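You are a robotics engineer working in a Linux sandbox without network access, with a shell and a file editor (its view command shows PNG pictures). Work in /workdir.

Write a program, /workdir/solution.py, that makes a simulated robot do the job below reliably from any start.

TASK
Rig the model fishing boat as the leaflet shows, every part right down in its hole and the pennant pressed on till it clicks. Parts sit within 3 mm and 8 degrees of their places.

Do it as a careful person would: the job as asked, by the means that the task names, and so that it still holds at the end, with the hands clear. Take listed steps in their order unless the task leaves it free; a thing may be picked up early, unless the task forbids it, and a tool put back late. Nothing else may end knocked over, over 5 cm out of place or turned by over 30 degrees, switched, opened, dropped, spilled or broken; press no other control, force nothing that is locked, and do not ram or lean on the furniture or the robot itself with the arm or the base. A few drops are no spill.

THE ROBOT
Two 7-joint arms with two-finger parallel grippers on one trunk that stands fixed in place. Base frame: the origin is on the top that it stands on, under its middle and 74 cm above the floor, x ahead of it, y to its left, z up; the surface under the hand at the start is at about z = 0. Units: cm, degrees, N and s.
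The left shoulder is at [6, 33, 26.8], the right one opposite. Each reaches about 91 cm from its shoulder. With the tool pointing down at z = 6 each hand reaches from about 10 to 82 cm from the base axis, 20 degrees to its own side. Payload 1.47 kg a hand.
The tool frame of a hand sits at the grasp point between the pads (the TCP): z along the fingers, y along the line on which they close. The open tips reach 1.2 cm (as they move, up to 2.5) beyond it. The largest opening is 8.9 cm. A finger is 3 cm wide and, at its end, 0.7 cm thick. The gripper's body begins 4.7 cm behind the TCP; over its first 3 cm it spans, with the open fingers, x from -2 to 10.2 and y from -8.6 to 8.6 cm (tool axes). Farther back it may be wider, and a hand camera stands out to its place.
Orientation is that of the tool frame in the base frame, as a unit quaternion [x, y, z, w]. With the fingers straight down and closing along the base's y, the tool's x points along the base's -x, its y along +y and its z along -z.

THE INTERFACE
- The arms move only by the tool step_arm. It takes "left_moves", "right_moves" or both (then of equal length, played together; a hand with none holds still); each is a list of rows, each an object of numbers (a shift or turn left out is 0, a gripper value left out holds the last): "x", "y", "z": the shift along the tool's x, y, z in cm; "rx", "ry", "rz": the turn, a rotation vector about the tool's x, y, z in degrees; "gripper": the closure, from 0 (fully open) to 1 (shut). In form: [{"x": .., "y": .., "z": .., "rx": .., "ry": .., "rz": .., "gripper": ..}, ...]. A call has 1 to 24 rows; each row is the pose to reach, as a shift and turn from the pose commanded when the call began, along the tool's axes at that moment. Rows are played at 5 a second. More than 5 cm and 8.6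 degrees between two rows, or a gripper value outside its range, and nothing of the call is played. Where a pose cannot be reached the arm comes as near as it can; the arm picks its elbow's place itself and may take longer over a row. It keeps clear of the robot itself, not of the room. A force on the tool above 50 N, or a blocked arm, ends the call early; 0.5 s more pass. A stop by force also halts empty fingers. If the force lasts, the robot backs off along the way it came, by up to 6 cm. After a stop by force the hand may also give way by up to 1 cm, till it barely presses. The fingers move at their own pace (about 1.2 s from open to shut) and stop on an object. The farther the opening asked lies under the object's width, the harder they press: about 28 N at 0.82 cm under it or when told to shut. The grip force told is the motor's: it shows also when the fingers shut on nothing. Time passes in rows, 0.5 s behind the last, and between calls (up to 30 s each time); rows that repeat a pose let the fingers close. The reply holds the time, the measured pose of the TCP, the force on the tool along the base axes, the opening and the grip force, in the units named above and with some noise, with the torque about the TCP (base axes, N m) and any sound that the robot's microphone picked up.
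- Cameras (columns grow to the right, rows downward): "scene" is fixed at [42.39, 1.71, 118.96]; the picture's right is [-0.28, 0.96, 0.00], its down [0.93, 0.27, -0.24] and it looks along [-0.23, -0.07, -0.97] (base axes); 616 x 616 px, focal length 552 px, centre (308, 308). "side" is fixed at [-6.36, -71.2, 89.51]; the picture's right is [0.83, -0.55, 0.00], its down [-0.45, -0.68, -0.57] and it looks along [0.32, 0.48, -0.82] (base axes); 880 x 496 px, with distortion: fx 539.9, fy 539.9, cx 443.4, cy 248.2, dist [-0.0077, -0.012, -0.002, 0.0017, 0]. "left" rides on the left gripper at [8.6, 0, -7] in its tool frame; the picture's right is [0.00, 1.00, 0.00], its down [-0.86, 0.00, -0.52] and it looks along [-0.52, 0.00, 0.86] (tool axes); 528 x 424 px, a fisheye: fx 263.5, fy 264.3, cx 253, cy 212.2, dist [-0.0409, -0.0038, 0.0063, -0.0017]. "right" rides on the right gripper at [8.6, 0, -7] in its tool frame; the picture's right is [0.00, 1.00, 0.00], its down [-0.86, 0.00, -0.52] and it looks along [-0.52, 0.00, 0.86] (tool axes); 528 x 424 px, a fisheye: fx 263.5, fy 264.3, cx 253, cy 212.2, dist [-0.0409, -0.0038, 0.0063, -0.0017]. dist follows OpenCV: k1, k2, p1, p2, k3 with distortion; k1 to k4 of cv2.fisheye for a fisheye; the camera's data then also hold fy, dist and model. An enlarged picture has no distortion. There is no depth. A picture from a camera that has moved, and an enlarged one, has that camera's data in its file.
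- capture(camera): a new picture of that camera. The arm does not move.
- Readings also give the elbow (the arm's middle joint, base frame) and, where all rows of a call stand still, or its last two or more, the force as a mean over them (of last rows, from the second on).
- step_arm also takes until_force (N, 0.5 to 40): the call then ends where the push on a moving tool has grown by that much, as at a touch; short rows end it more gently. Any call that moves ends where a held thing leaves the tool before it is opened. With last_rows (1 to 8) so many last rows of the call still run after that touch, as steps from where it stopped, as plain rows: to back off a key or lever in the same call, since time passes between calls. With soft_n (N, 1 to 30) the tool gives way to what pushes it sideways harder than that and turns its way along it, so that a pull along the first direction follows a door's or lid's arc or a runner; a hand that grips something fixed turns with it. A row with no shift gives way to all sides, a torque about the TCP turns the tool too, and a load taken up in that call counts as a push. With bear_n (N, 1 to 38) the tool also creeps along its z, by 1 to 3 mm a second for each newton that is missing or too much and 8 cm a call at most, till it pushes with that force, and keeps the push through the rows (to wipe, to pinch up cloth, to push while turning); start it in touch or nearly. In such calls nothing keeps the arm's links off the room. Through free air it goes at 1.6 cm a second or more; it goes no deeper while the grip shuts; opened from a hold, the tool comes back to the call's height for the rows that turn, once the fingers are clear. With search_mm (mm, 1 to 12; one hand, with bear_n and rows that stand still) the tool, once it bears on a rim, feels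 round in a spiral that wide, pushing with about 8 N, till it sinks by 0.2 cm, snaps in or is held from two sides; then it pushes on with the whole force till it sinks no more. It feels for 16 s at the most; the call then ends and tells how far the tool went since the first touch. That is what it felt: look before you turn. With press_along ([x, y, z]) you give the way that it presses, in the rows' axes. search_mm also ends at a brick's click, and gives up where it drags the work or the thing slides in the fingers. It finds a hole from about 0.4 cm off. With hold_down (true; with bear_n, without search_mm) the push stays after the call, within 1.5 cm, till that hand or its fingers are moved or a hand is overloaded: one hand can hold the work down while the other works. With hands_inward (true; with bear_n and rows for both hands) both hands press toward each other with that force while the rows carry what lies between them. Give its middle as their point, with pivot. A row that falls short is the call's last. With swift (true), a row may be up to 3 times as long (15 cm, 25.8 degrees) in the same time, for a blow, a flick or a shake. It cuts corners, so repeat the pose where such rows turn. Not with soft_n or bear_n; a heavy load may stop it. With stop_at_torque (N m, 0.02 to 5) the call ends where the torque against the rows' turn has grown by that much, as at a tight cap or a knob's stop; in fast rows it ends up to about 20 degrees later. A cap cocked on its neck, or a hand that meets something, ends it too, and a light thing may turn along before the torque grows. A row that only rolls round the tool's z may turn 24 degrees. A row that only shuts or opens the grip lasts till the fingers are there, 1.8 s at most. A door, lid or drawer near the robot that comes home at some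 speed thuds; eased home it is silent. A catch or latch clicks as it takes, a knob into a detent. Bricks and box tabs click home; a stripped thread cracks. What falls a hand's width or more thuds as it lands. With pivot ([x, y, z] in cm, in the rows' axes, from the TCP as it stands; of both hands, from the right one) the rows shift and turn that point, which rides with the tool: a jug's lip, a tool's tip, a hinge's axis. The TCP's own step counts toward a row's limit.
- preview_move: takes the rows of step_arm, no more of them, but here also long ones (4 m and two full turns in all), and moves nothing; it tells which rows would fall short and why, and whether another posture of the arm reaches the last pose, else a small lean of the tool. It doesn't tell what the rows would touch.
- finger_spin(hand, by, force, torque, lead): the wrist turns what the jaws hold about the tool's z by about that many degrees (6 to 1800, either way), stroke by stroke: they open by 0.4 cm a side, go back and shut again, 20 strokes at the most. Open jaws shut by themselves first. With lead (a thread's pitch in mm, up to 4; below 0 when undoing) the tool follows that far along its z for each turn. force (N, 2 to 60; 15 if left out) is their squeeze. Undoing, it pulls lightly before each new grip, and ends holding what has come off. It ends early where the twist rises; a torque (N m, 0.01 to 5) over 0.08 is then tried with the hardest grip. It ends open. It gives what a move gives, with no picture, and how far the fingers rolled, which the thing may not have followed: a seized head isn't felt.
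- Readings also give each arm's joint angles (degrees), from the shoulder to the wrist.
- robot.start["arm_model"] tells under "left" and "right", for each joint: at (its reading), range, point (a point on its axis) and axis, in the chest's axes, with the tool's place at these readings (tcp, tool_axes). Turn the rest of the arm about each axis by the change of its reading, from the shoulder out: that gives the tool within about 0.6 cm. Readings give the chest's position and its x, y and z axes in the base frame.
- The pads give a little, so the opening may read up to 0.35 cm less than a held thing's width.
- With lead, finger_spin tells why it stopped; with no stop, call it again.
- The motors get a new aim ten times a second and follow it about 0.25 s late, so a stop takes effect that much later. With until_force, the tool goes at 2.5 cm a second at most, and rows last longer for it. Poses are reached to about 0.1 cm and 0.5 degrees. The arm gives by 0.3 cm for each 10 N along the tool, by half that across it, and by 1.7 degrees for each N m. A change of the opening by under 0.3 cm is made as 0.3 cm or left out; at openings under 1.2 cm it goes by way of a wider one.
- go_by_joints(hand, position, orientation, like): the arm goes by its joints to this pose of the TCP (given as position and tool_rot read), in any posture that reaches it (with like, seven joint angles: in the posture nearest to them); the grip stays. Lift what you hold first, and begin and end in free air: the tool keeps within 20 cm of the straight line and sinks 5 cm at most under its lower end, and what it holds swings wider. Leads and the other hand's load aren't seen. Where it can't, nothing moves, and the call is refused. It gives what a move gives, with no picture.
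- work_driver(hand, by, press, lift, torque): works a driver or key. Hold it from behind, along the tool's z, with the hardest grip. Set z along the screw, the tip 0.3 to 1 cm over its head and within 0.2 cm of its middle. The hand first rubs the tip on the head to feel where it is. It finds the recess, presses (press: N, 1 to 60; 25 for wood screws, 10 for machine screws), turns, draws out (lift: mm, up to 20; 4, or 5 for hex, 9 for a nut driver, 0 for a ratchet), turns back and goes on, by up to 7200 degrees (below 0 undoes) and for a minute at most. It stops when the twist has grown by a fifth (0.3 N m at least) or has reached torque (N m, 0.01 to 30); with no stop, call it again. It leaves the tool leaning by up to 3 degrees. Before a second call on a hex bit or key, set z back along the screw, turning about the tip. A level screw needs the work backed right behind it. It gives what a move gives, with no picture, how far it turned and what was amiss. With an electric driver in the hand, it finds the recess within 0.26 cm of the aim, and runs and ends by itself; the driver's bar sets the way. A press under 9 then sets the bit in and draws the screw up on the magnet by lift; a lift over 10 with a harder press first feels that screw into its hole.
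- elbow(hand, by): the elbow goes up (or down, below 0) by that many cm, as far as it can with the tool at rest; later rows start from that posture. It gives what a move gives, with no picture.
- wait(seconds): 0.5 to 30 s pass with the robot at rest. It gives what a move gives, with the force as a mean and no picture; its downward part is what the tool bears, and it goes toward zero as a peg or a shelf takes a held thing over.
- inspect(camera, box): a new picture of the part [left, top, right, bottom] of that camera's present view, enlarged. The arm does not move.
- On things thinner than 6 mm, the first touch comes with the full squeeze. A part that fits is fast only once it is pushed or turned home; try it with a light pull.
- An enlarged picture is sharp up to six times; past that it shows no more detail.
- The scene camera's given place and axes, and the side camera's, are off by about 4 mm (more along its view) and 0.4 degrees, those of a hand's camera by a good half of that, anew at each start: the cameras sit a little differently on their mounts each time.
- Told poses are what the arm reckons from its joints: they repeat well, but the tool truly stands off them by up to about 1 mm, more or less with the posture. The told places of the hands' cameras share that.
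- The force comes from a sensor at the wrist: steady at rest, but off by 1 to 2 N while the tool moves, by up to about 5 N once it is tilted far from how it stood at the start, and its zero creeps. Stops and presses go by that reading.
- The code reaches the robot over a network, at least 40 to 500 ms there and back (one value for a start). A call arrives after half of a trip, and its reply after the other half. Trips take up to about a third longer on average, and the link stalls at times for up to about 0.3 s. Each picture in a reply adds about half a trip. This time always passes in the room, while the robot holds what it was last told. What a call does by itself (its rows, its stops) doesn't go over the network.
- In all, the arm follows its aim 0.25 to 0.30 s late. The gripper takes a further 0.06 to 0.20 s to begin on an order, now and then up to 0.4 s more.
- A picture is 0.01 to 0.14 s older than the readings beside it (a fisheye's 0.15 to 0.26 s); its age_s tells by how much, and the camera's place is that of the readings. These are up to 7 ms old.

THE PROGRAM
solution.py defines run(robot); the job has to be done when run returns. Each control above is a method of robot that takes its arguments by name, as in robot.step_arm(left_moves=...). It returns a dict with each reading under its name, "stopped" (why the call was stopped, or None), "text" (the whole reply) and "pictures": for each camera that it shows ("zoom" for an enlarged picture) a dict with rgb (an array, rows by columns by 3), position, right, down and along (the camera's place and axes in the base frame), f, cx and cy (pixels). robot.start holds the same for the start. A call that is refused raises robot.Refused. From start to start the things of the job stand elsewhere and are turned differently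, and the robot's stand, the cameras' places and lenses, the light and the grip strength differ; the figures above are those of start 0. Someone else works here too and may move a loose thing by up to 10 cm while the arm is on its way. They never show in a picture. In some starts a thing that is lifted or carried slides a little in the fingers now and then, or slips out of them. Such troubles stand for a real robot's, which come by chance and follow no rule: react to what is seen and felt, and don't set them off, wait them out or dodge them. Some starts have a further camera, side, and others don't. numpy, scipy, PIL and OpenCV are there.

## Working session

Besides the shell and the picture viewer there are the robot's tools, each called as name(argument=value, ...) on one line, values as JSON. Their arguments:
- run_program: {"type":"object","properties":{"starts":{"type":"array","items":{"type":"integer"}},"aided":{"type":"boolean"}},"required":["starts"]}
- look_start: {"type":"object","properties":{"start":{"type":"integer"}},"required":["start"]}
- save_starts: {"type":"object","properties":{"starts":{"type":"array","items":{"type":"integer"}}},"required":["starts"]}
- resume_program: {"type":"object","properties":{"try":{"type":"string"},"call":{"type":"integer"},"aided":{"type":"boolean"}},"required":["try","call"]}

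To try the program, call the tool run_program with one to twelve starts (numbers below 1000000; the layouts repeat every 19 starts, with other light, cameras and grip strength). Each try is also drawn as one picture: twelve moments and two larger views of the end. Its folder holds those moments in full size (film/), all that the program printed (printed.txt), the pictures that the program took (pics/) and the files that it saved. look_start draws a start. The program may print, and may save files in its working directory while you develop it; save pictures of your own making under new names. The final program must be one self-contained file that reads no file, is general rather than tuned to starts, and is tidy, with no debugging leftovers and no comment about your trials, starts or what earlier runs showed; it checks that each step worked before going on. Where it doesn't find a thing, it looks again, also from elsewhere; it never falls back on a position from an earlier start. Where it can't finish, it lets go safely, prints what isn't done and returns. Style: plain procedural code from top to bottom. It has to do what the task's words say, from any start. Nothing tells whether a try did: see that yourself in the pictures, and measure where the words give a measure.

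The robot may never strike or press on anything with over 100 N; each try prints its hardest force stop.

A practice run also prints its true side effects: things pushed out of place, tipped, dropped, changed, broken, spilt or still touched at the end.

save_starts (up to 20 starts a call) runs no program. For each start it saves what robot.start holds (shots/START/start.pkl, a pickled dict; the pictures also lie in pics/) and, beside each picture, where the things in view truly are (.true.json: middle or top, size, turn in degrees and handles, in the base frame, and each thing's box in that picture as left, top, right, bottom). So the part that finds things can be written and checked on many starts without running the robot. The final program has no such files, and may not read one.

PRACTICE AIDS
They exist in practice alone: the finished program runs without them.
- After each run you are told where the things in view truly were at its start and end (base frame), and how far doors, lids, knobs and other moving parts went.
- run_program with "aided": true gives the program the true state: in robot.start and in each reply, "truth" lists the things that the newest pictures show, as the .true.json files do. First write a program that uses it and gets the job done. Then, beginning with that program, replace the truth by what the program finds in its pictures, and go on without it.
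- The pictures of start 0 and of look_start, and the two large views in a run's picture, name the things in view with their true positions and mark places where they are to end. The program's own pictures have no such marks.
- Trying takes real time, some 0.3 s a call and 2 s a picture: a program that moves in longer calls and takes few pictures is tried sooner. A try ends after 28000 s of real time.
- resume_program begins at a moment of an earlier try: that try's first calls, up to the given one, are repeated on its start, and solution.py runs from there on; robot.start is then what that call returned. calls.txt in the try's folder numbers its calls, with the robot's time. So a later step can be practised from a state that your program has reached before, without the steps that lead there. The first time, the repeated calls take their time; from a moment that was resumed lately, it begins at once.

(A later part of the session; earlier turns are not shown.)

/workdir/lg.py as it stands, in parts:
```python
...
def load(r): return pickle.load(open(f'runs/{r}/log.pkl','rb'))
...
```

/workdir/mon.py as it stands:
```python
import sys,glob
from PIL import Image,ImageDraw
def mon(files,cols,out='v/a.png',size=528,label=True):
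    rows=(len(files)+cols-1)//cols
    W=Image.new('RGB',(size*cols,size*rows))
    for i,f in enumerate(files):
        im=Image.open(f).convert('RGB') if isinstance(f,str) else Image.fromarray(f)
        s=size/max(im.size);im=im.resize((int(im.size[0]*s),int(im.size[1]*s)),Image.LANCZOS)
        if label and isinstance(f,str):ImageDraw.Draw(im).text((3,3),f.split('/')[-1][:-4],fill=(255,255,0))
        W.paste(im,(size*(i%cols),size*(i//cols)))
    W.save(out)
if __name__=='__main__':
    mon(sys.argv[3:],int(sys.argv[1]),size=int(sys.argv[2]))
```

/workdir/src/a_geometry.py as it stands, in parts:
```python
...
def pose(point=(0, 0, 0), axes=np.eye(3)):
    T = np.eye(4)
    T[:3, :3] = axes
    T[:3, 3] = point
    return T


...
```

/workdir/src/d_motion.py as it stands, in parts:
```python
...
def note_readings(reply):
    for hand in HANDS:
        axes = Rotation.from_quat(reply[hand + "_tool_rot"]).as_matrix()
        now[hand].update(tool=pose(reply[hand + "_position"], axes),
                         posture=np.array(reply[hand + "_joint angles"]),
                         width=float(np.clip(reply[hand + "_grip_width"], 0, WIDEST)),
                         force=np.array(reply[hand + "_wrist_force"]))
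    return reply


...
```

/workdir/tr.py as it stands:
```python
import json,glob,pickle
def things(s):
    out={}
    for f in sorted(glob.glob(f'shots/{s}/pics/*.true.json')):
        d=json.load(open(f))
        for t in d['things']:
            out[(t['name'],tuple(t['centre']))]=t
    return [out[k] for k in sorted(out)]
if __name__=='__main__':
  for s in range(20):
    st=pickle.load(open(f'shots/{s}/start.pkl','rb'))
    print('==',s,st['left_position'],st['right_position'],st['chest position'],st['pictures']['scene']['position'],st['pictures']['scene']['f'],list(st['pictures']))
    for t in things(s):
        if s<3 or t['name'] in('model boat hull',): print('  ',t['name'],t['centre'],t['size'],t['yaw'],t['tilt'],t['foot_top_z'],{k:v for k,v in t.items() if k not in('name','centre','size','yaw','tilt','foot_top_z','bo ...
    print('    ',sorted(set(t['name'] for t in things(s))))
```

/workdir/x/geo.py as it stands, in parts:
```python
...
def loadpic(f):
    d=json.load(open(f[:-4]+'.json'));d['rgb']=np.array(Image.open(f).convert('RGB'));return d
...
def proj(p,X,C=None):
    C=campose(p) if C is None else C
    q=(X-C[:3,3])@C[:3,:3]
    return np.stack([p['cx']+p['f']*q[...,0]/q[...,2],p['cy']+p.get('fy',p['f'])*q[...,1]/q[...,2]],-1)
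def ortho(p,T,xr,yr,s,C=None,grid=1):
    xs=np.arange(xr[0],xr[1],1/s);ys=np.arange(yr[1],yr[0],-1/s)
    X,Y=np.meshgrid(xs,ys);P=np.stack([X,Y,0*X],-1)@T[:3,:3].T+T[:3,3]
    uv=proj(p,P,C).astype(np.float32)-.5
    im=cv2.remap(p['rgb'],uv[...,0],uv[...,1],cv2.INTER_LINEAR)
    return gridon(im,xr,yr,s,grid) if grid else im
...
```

run_program(starts=[30,31,32,33,34,35,36,37], aided=true)

```text
start 30: the program ran to its end; ended at 45 s after 32 calls; force stops 0; side effects: none; picture: runs/010_start30/film.png
truly, at the start (base frame, cm): model boat hull middle [35.4, 3.7, 4.0], turned -61.0 degrees; red mainsail middle [37.0, 46.1, 11.1], turned -74.0 degrees; white jib middle [31.5, 45.1, 8.8], turned -74.0 degrees; yellow mizzen sail middle [27.1, 40.7, 8.2], turned -74.0 degrees; fishing pole middle [19.2, 48.1, 9.8], turned -74.0 degrees; fishing pole middle [24.5, 49.6, 9.8], turned -74.0 degrees; deckhouse middle [23.7, -32.5, 1.9], turned 11.0 degrees; hatch cover middle [16.5, -5.4, 1.2], turned 56.0 degrees; windlass middle [18.1, -25.7, 1.6], turned 2.0 degrees; little cask middle [51.0, -23.0, 1.8], turned -108.0 degrees; rudder middle [22.2, 37.9, 5.1], turned -74.0 degrees; tiller middle [27.1, -19.8, 3.1], turned -93.0 degrees; blue pennant middle [26.8, -26.7, 3.4], turned -93.0 degrees; fittings rack middle [34.0, -23.5, 1.7], turned -93.0 degrees; brown gift bottle middle [30.5, -39.5, 8.3], turned -88.0 degrees; brown gift bottle middle [39.0, -39.5, 8.3], turned -76.0 degrees
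truly, at the end (base frame, cm): model boat hull middle [35.4, 3.7, 4.0], turned -61.0 degrees; red mainsail middle [37.0, 46.1, 11.1], turned -74.0 degrees; white jib middle [31.5, 45.1, 8.8], turned -74.0 degrees; yellow mizzen sail middle [27.1, 40.7, 8.2], turned -74.0 degrees; fishing pole middle [19.2, 48.1, 9.8], turned -74.0 degrees; fishing pole middle [24.5, 49.6, 9.8], turned -74.0 degrees; deckhouse middle [23.7, -32.5, 1.9], turned 11.0 degrees; hatch cover middle [16.5, -5.4, 1.2], turned 56.0 degrees; windlass middle [18.1, -25.7, 1.6], turned 2.0 degrees; little cask middle [51.0, -23.0, 1.8], turned -108.0 degrees; rudder middle [22.2, 37.9, 5.1], turned -74.0 degrees; tiller middle [27.1, -19.8, 3.1], turned -93.0 degrees; blue pennant middle [26.8, -26.7, 3.4], turned -93.0 degrees; bottle carrier middle [26.0, -67.0, 11.2], turned -90.0 degrees; short divider middle [35.4, -92.5, 3.6], turned -90.0 degrees

start 31: the program ran to its end; ended at 33 s after 32 calls; force stops 0; side effects: none; picture: runs/010_start31/film.png
truly, at the start (base frame, cm): model boat hull middle [28.4, 10.3, 4.0], turned -87.0 degrees; red mainsail middle [48.3, 50.7, 11.1], turned -60.0 degrees; white jib middle [43.2, 48.5, 8.8], turned -60.0 degrees; yellow mizzen sail middle [40.0, 43.1, 8.2], turned -60.0 degrees; fishing pole middle [30.6, 48.4, 9.8], turned -60.0 degrees; fishing pole middle [35.4, 51.1, 9.8], turned -60.0 degrees; deckhouse middle [16.2, -23.1, 1.9], turned 88.0 degrees; hatch cover middle [40.5, 4.0, 1.2], turned -47.0 degrees; windlass middle [43.0, -1.8, 1.6], turned 36.0 degrees; little cask middle [17.2, -8.3, 1.8], turned 17.0 degrees; rudder middle [35.9, 39.2, 5.1], turned -60.0 degrees; tiller middle [27.0,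 -15.4, 3.1], turned -99.0 degrees; blue pennant middle [25.8, -22.3, 3.4], turned -99.0 degrees; leaflet middle [58.0, 2.3, 13.3], turned -87.0 degrees; fittings rack middle [33.3, -19.9, 1.7], turned -99.0 degrees; sail rack middle [40.5, 47.2, 1.2], turned -60.0 degrees
truly, at the end (base frame, cm): model boat hull middle [28.4, 10.3, 4.0], turned -87.0 degrees; red mainsail middle [48.3, 50.7, 11.1], turned -60.0 degrees; white jib middle [43.2, 48.5, 8.8], turned -60.0 degrees; yellow mizzen sail middle [40.0, 43.1, 8.2], turned -60.0 degrees; fishing pole middle [30.6, 48.4, 9.8], turned -60.0 degrees; fishing pole middle [35.4, 51.1, 9.8], turned -60.0 degrees; deckhouse middle [16.2, -23.1, 1.9], turned 88.0 degrees; hatch cover middle [40.5, 4.0, 1.2], turned -47.0 degrees; windlass middle [43.0, -1.8, 1.6], turned 36.0 degrees; little cask middle [17.2, -8.3, 1.8], turned 17.0 degrees; rudder middle [35.9, 39.2, 5.1], turned -60.0 degrees; tiller middle [27.0, -15.4, 3.1], turned -99.0 degrees; blue pennant middle [25.8, -22.3, 3.4], turned -99.0 degrees; bottle carrier middle [26.0, -67.0, 11.2], turned -90.0 degrees; short divider middle [35.4, -92.5, 3.6], turned -90.0 degrees

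start 32: the program ran to its end; ended at 32 s after 32 calls; force stops 0; side effects: none; picture: runs/010_start32/film.png
truly, at the start (base frame, cm): model boat hull middle [22.8, 21.1, 4.0], turned -179.0 degrees; red mainsail middle [31.3, 61.9, 11.1], turned -52.0 degrees; white jib middle [26.6, 59.0, 8.8], turned -52.0 degrees; yellow mizzen sail middle [24.2, 53.2, 8.2], turned -52.0 degrees; fishing pole middle [14.1, 57.1, 9.8], turned -52.0 degrees; fishing pole middle [18.4, 60.5, 9.8], turned -52.0 degrees; deckhouse middle [46.0, 16.3, 1.9], turned -91.0 degrees; hatch cover middle [18.0, -10.6, 1.2], turned -170.0 degrees; windlass middle [39.9, 10.3, 1.6], turned -143.0 degrees; little cask middle [28.9, 6.7, 1.8], turned 22.0 degrees; rudder middle [20.6, 48.8, 5.1], turned -52.0 degrees; tiller middle [28.4, -2.0, 3.1], turned -92.0 degrees; blue pennant middle [28.2, -9.0, 3.4], turned -92.0 degrees; fittings rack middle [35.3, -5.8, 1.7], turned -92.0 degrees; leaflet middle [64.0, 31.1, 13.3], turned -88.0 degrees; sail rack middle [24.1, 57.3, 1.2], turned -52.0 degrees
truly, at the end (base frame, cm): model boat hull middle [22.8, 21.1, 4.0], turned -179.0 degrees; red mainsail middle [31.3, 61.9, 11.1], turned -52.0 degrees; white jib middle [26.6, 59.0, 8.8], turned -52.0 degrees; yellow mizzen sail middle [24.2, 53.2, 8.2], turned -52.0 degrees; fishing pole middle [14.1, 57.1, 9.8], turned -52.0 degrees; fishing pole middle [18.4, 60.5, 9.8], turned -52.0 degrees; deckhouse middle [46.0, 16.3, 1.9], turned -91.0 degrees; hatch cover middle [18.0, -10.6, 1.2], turned -170.0 degrees; windlass middle [39.9, 10.3, 1.6], turned -143.0 degrees; little cask middle [28.9, 6.7, 1.8], turned 22.0 degrees; rudder middle [20.6, 48.8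, 5.1], turned -52.0 degrees; tiller middle [28.4, -2.0, 3.1], turned -92.0 degrees; blue pennant middle [28.2, -9.0, 3.4], turned -92.0 degrees; short divider middle [35.4, -72.5, 3.6], turned -90.0 degrees; short divider middle [40.0, -72.5, 3.6], turned -90.0 degrees

start 33: the program ran to its end; ended at 46 s after 32 calls; force stops 0; side effects: none; picture: runs/010_start33/film.png
truly, at the start (base frame, cm): model boat hull middle [34.6, 12.4, 4.0], turned 97.0 degrees; red mainsail middle [33.6, 51.1, 11.1], turned -63.0 degrees; white jib middle [28.4, 49.1, 8.8], turned -63.0 degrees; yellow mizzen sail middle [24.9, 43.9, 8.2], turned -63.0 degrees; fishing pole middle [15.8, 49.6, 9.8], turned -63.0 degrees; fishing pole middle [20.6, 52.1, 9.8], turned -63.0 degrees; deckhouse middle [48.7, -17.8, 1.9], turned -76.0 degrees; hatch cover middle [34.6, -12.2, 1.2], turned 73.0 degrees; windlass middle [45.8, -5.5, 1.6], turned 45.0 degrees; little cask middle [16.6, -31.6, 0.9], turned 90.0 degrees; rudder middle [20.6, 40.2, 5.1], turned -63.0 degrees; tiller middle [23.4, -21.7, 3.1], turned -89.0 degrees; blue pennant middle [23.5, -28.6, 3.4], turned -89.0 degrees; fittings rack middle [30.4, -25.0, 1.7], turned -89.0 degrees; brown gift bottle middle [30.5, -39.5, 8.3], turned -88.0 degrees; brown gift bottle middle [39.0, -39.5, 8.3], turned -76.0 degrees
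truly, at the end (base frame, cm): model boat hull middle [34.6, 12.4, 4.0], turned 97.0 degrees; red mainsail middle [33.6, 51.1, 11.1], turned -63.0 degrees; white jib middle [28.4, 49.1, 8.8], turned -63.0 degrees; yellow mizzen sail middle [24.9, 43.9, 8.2], turned -63.0 degrees; fishing pole middle [15.8, 49.6, 9.8], turned -63.0 degrees; fishing pole middle [20.6, 52.1, 9.8], turned -63.0 degrees; deckhouse middle [48.7, -17.8, 1.9], turned -76.0 degrees; hatch cover middle [34.6, -12.2, 1.2], turned 73.0 degrees; windlass middle [45.8, -5.5, 1.6], turned 45.0 degrees; little cask middle [16.6, -31.6, 0.9], turned 90.0 degrees; rudder middle [20.6, 40.2, 5.1], turned -63.0 degrees; tiller middle [23.4, -21.7, 3.1], turned -89.0 degrees; blue pennant middle [23.5, -28.6, 3.4], turned -89.0 degrees; bottle carrier middle [26.0, -67.0, 11.2], turned -90.0 degrees; short divider middle [35.4, -92.5, 3.6], turned -90.0 degrees

start 34: the program ran to its end; ended at 39 s after 32 calls; force stops 0; side effects: none; picture: runs/010_start34/film.png
truly, at the start (base frame, cm): model boat hull middle [22.9, 19.7, 4.0], turned -97.0 degrees; red mainsail middle [46.7, 60.4, 11.1], turned -71.0 degrees; white jib middle [41.2, 59.2, 8.8], turned -71.0 degrees; yellow mizzen sail middle [37.0, 54.5, 8.2], turned -71.0 degrees; fishing pole middle [28.8, 61.5, 9.8], turned -71.0 degrees; fishing pole middle [34.0, 63.3, 9.8], turned -71.0 degrees; deckhouse middle [44.3, -0.2, 1.9], turned 177.0 degrees; hatch cover middle [31.0, -1.5, 1.2], turned -174.0 degrees; windlass middle [39.8, 14.8, 1.6], turned 180.0 degrees; little cask middle [41.9, -4.6, 1.8], turned 179.0 degrees; rudder middle [32.2, 51.5, 5.1], turned -71.0 degrees; tiller middle [14.5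, -9.7, 3.1], turned -101.0 degrees; blue pennant middle [13.1, -16.5, 3.4], turned -101.0 degrees; leaflet middle [59.9, 20.7, 13.3], turned -89.0 degrees; brown gift bottle middle [39.0, -29.5, 8.3], turned -76.0 degrees; brown gift bottle middle [30.5, -29.5, 8.3], turned -88.0 degrees
truly, at the end (base frame, cm): model boat hull middle [22.9, 19.7, 4.0], turned -97.0 degrees; red mainsail middle [46.7, 60.4, 11.1], turned -71.0 degrees; white jib middle [41.2, 59.2, 8.8], turned -71.0 degrees; yellow mizzen sail middle [37.0, 54.5, 8.2], turned -71.0 degrees; fishing pole middle [28.8, 61.5, 9.8], turned -71.0 degrees; fishing pole middle [34.0, 63.3, 9.8], turned -71.0 degrees; deckhouse middle [44.3, -0.2, 1.9], turned 177.0 degrees; hatch cover middle [31.0, -1.5, 1.2], turned -174.0 degrees; windlass middle [39.8, 14.8, 1.6], turned 180.0 degrees; little cask middle [41.9, -4.6, 1.8], turned 179.0 degrees; rudder middle [32.2, 51.5, 5.1], turned -71.0 degrees; tiller middle [14.5, -9.7, 3.1], turned -101.0 degrees; blue pennant middle [13.1, -16.5, 3.4], turned -101.0 degrees; short divider middle [35.4, -82.5, 3.6], turned -90.0 degrees; short divider middle [40.0, -82.5, 3.6], turned -90.0 degrees; bottle carrier middle [26.0, -57.0, 11.2], turned -90.0 degrees

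start 35: the program ran to its end; ended at 33 s after 32 calls; force stops 0; side effects: none; picture: runs/010_start35/film.png
truly, at the start (base frame, cm): model boat hull middle [30.7, 5.6, 4.0], turned 85.0 degrees; red mainsail middle [42.2, 38.1, 11.1], turned -120.0 degrees; white jib middle [37.7, 41.4, 8.8], turned -120.0 degrees; yellow mizzen sail middle [31.4, 41.6, 8.2], turned -120.0 degrees; fishing pole middle [31.4, 52.4, 9.8], turned -120.0 degrees; fishing pole middle [36.1, 49.6, 9.8], turned -120.0 degrees; deckhouse middle [15.4, -22.1, 1.9], turned 11.0 degrees; hatch cover middle [46.7, -33.9, 1.2], turned 101.0 degrees; windlass middle [41.1, 11.0, 1.6], turned 103.0 degrees; little cask middle [45.2, -14.4, 1.8], turned -138.0 degrees; rudder middle [26.1, 43.2, 5.1], turned -120.0 degrees; tiller middle [24.1, -20.9, 3.1], turned -86.0 degrees; blue pennant middle [24.6, -27.8, 3.4], turned -86.0 degrees; leaflet middle [61.3, 4.8, 13.3], turned -82.0 degrees; fittings rack middle [31.3, -23.9, 1.7], turned -86.0 degrees; brown gift bottle middle [39.0, -39.5, 8.3], turned -76.0 degrees
truly, at the end (base frame, cm): model boat hull middle [30.7, 5.6, 4.0], turned 85.0 degrees; red mainsail middle [42.2, 38.1, 11.1], turned -120.0 degrees; white jib middle [37.7, 41.4, 8.8], turned -120.0 degrees; yellow mizzen sail middle [31.4, 41.6, 8.2], turned -120.0 degrees; fishing pole middle [31.4, 52.4, 9.8], turned -120.0 degrees; fishing pole middle [36.1, 49.6, 9.8], turned -120.0 degrees; deckhouse middle [15.4, -22.1, 1.9], turned 11.0 degrees; hatch cover middle [46.7, -33.9, 1.2], turned 101.0 degrees; windlass middle [41.1, 11.0, 1.6], turned 103.0 degrees; little cask middle [45.2, -14.4, 1.8], turned -138.0 degrees; rudder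 middle [26.1, 43.2, 5.1], turned -120.0 degrees; tiller middle [24.1, -20.9, 3.1], turned -86.0 degrees; blue pennant middle [24.6, -27.8, 3.4], turned -86.0 degrees; bottle carrier middle [26.0, -67.0, 11.2], turned -90.0 degrees; short divider middle [35.4, -92.5, 3.6], turned -90.0 degrees

start 36: the program ran to its end; ended at 40 s after 32 calls; force stops 0; side effects: none; picture: runs/010_start36/film.png
truly, at the start (base frame, cm): model boat hull middle [18.2, 13.6, 4.0], turned 172.0 degrees; red mainsail middle [44.5, 41.9, 11.1], turned -107.0 degrees; white jib middle [39.4, 44.1, 8.8], turned -107.0 degrees; yellow mizzen sail middle [33.2, 42.8, 8.2], turned -107.0 degrees; fishing pole middle [30.7, 53.2, 9.8], turned -107.0 degrees; fishing pole middle [35.9, 51.6, 9.8], turned -107.0 degrees; deckhouse middle [19.1, -21.9, 1.9], turned 81.0 degrees; hatch cover middle [16.6, -1.2, 1.2], turned 70.0 degrees; windlass middle [14.8, -13.4, 1.6], turned 34.0 degrees; little cask middle [35.3, -22.4, 1.8], turned 150.0 degrees; rudder middle [27.6, 43.2, 5.1], turned -107.0 degrees; tiller middle [30.5, -3.8, 3.1], turned -88.0 degrees; blue pennant middle [30.7, -10.8, 3.4], turned -88.0 degrees; brown gift bottle middle [39.0, -29.5, 8.3], turned -76.0 degrees; brown gift bottle middle [30.5, -29.5, 8.3], turned -88.0 degrees; brown gift bottle middle [22.0, -29.5, 8.3], turned -100.0 degrees
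truly, at the end (base frame, cm): model boat hull middle [18.2, 13.6, 4.0], turned 172.0 degrees; red mainsail middle [44.5, 41.9, 11.1], turned -107.0 degrees; white jib middle [39.4, 44.1, 8.8], turned -107.0 degrees; yellow mizzen sail middle [33.2, 42.8, 8.2], turned -107.0 degrees; fishing pole middle [30.7, 53.2, 9.8], turned -107.0 degrees; fishing pole middle [35.9, 51.6, 9.8], turned -107.0 degrees; deckhouse middle [19.1, -21.9, 1.9], turned 81.0 degrees; hatch cover middle [16.6, -1.2, 1.2], turned 70.0 degrees; windlass middle [14.8, -13.4, 1.6], turned 34.0 degrees; little cask middle [35.3, -22.4, 1.8], turned 150.0 degrees; rudder middle [27.6, 43.2, 5.1], turned -107.0 degrees; tiller middle [30.5, -3.8, 3.1], turned -88.0 degrees; blue pennant middle [30.7, -10.8, 3.4], turned -88.0 degrees; short divider middle [35.4, -82.5, 3.6], turned -90.0 degrees; short divider middle [40.0, -82.5, 3.6], turned -90.0 degrees; bottle carrier middle [26.0, -57.0, 11.2], turned -90.0 degrees

start 37: the program ran to its end; ended at 46 s after 32 calls; force stops 0; side effects: none; picture: runs/010_start37/film.png
truly, at the start (base frame, cm): model boat hull middle [27.7, 8.8, 4.0], turned -81.0 degrees; red mainsail middle [41.8, 44.9, 11.1], turned -73.0 degrees; white jib middle [36.3, 43.8, 8.8], turned -73.0 degrees; yellow mizzen sail middle [31.9, 39.3, 8.2], turned -73.0 degrees; fishing pole middle [24.0, 46.6, 9.8], turned -73.0 degrees; fishing pole middle [29.2, 48.2, 9.8], turned -73.0 degrees; deckhouse middle [41.4, -23.4, 1.9], turned -116.0 degrees; hatch cover middle [39.4, -34.3, 1.2], turned 176.0 degrees; windlass middle [11.8, -18.5, 1.6], turned 135.0 degrees; little cask middle [12.9, -7.6, 1.8], turned -93.0 degrees; rudder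 middle [27.1, 36.5, 5.1], turned -73.0 degrees; tiller middle [19.9, -25.1, 3.1], turned -91.0 degrees; blue pennant middle [19.8, -32.1, 3.4], turned -91.0 degrees; fittings rack middle [26.8, -28.6, 1.7], turned -91.0 degrees; leaflet middle [52.1, 2.3, 13.3], turned -92.0 degrees; brown gift bottle middle [34.0, -44.5, 8.3], turned -76.0 degrees
truly, at the end (base frame, cm): model boat hull middle [27.7, 8.8, 4.0], turned -81.0 degrees; red mainsail middle [41.8, 44.9, 11.1], turned -73.0 degrees; white jib middle [36.3, 43.8, 8.8], turned -73.0 degrees; yellow mizzen sail middle [31.9, 39.3, 8.2], turned -73.0 degrees; fishing pole middle [24.0, 46.6, 9.8], turned -73.0 degrees; fishing pole middle [29.2, 48.2, 9.8], turned -73.0 degrees; deckhouse middle [41.4, -23.4, 1.9], turned -116.0 degrees; hatch cover middle [39.4, -34.3, 1.2], turned 176.0 degrees; windlass middle [11.8, -18.5, 1.6], turned 135.0 degrees; little cask middle [12.9, -7.6, 1.8], turned -93.0 degrees; rudder middle [27.1, 36.5, 5.1], turned -73.0 degrees; tiller middle [19.9, -25.1, 3.1], turned -91.0 degrees; blue pennant middle [19.8, -32.1, 3.4], turned -91.0 degrees; bottle carrier middle [21.0, -72.0, 11.2], turned -90.0 degrees
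```

```bash
cd /workdir
cat > sv.py <<'E'
import glob,pickle
def log(l): return pickle.load(open([f for f in glob.glob(f'runs/0*_start{l+19}/log.pkl') if f[5:8] in('008','009','010')][0],'rb'))
E
grep -l "Refused" runs/0{08,09,10}*/printed.txt; python3 - <<'E'
from x.geo import *
from sv import log
ims=[]
for l in range(19):
    s=2.6;X,Y=np.meshgrid(np.arange(75,-3,-1/s),np.arange(100,-80,-1/s),indexing='ij');P=np.stack([X,Y,0*X],-1)
    out=np.zeros(X.shape+(3,),np.uint8);bd=np.full(X.shape,1e9)
    for e in log(l):
        if e['tag']!='survey':continue
        p=e['pic'];uv=proj(p,P).astype(np.float32);d=np.abs(Y-p['position'][1])+1e9*((uv<0)|(uv>527)).any(-1)
        im=cv2.remap(cv2.GaussianBlur(p['rgb'],(0,0),1),uv[...,0],uv[...,1],1);out[d<bd]=im[d<bd];bd=np.minimum(d,bd)
    cv2.putText(out,str(l),(3,20),0,.7,(255,255,0),2);ims.append(out)
ims.append(out*0)
Image.fromarray(np.vstack([np.hstack(ims[i:i+4]) for i in range(0,20,4)])).save('v/a.png')
E
```

```text
(no output)
```

View /workdir/v/a.png

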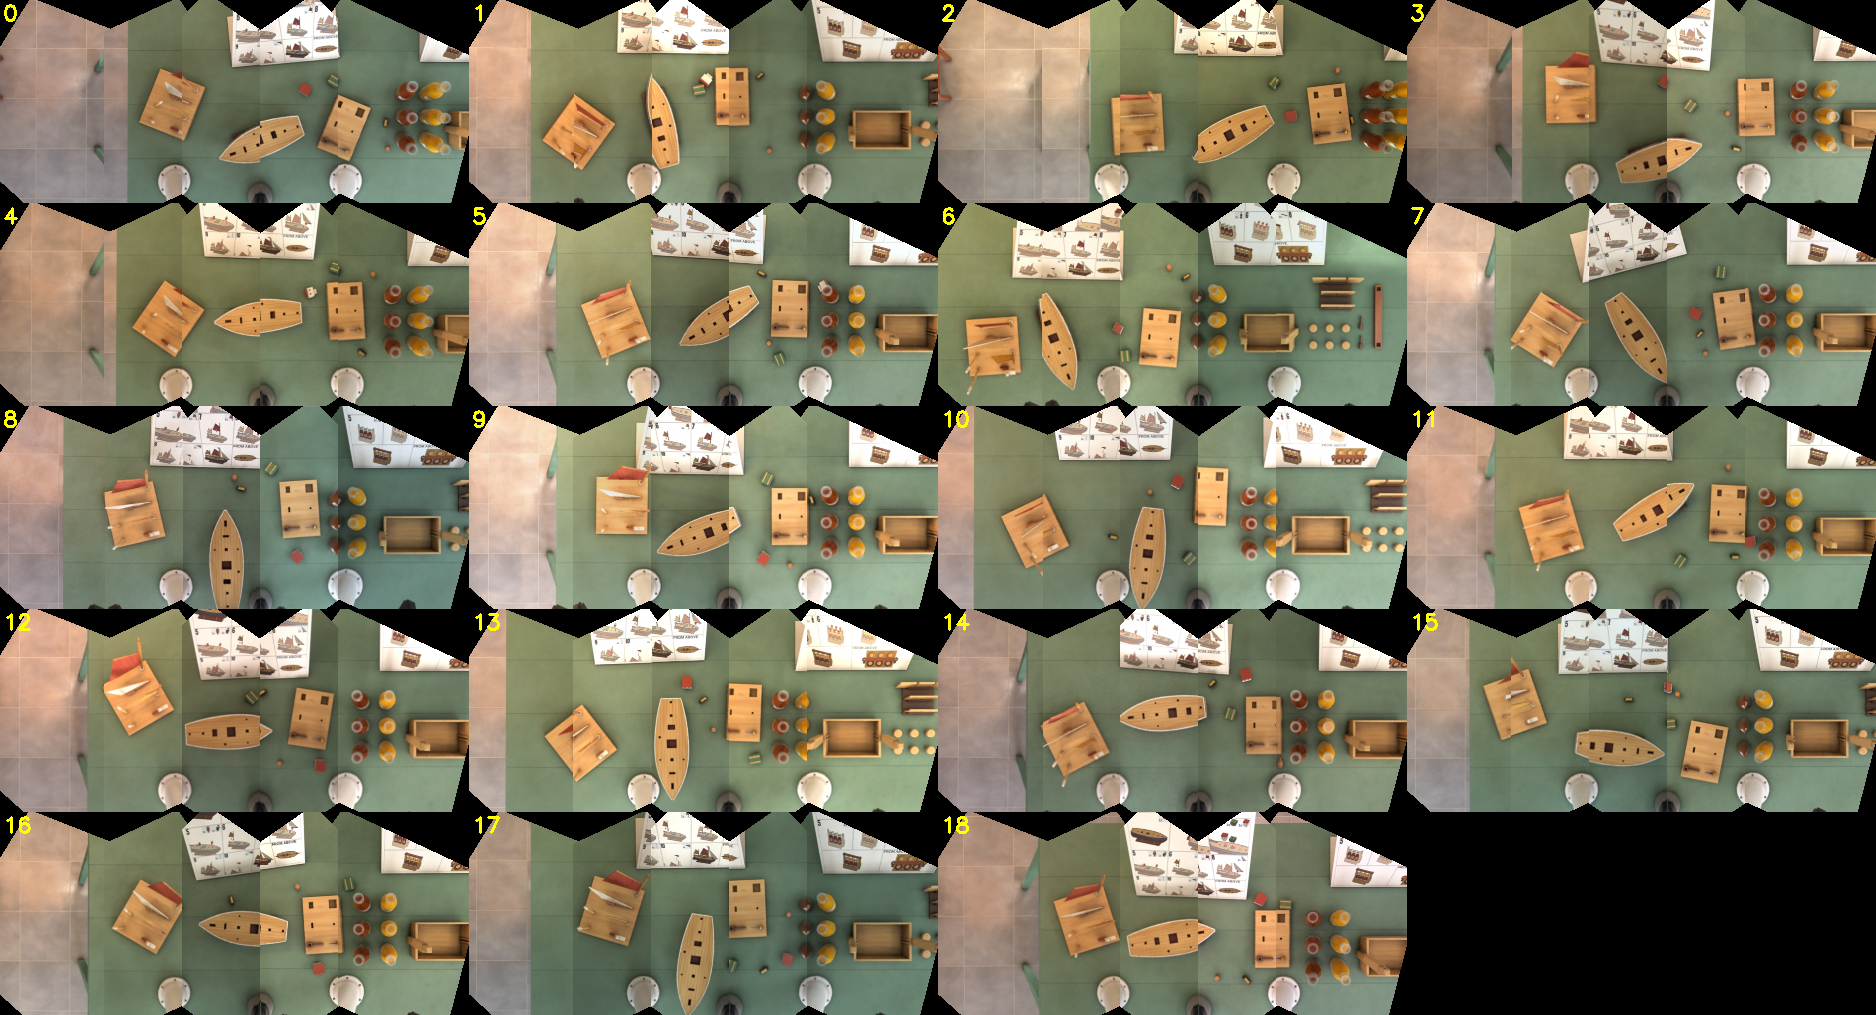

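```bash
cd /workdir && python3 - <<'E'
from x.geo import *
from sv import log
from tr import things
from mon import mon
L=log(1);S=[e['pic'] for e in L if e['tag']=='survey']
a=ortho(S[1],pose([37.6,-1,2.4],rot('z',-88)),(-12,12),(-12,12),26)
W=[e['pic'] for e in L if e['tag']=='wide']
print([t for t in things(1) if 'leaf' in t['name']])
sd=loadpic('shots/1/pics/'+[f for f in __import__('os').listdir('shots/1/pics') if f.endswith('side.png')][0])
sc=pickle.load(open('shots/1/start.pkl','rb'))['pictures']['scene']
T=pose([63.6,22.2,0],rot('z',-91))
ims=[a]
for p in (sc,W[1],W[3]):
    im=cv2.resize(p['rgb'],None,fx=2,fy=2)
    for q in [(x,y,z) for x in(-21,21) for y in(-9.65,9.65) for z in(0,26.5)]:
        u=proj(p,T[:3,:3]@q+T[:3,3])*2;cv2.circle(im,(int(u[0]),int(u[1])),5,(0,0,255) if q[2] else (255,0,0),-1)
    ims.append(im if p is sc else im[:600,200:1056])
sd=pickle.load(open('shots/0/start.pkl','rb'))['pictures']['side']
d=np.array([22,-54.5])-sd['position'][:2];az=np.degrees(np.arctan2(d[1],d[0]))
ims.append(ortho(sd,pose([22,-54.5,0],rot('z',az-90)@rot('x',90)),(-12,12),(-5,20),25))
ims.append(cv2.resize(S[1]['rgb'][280:528,270:518],None,fx=2.5,fy=2.5))
mon(ims,3,size=620)
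E
```

```text
[{'name': 'leaflet', 'centre': [63.6, 22.2, 13.3], 'size': [42.0, 19.3, 26.5], 'yaw': -91.0, 'tilt': 0, 'foot_top_z': [0.0, 26.5], 'box': [223, 61, 404, 289]}]
```

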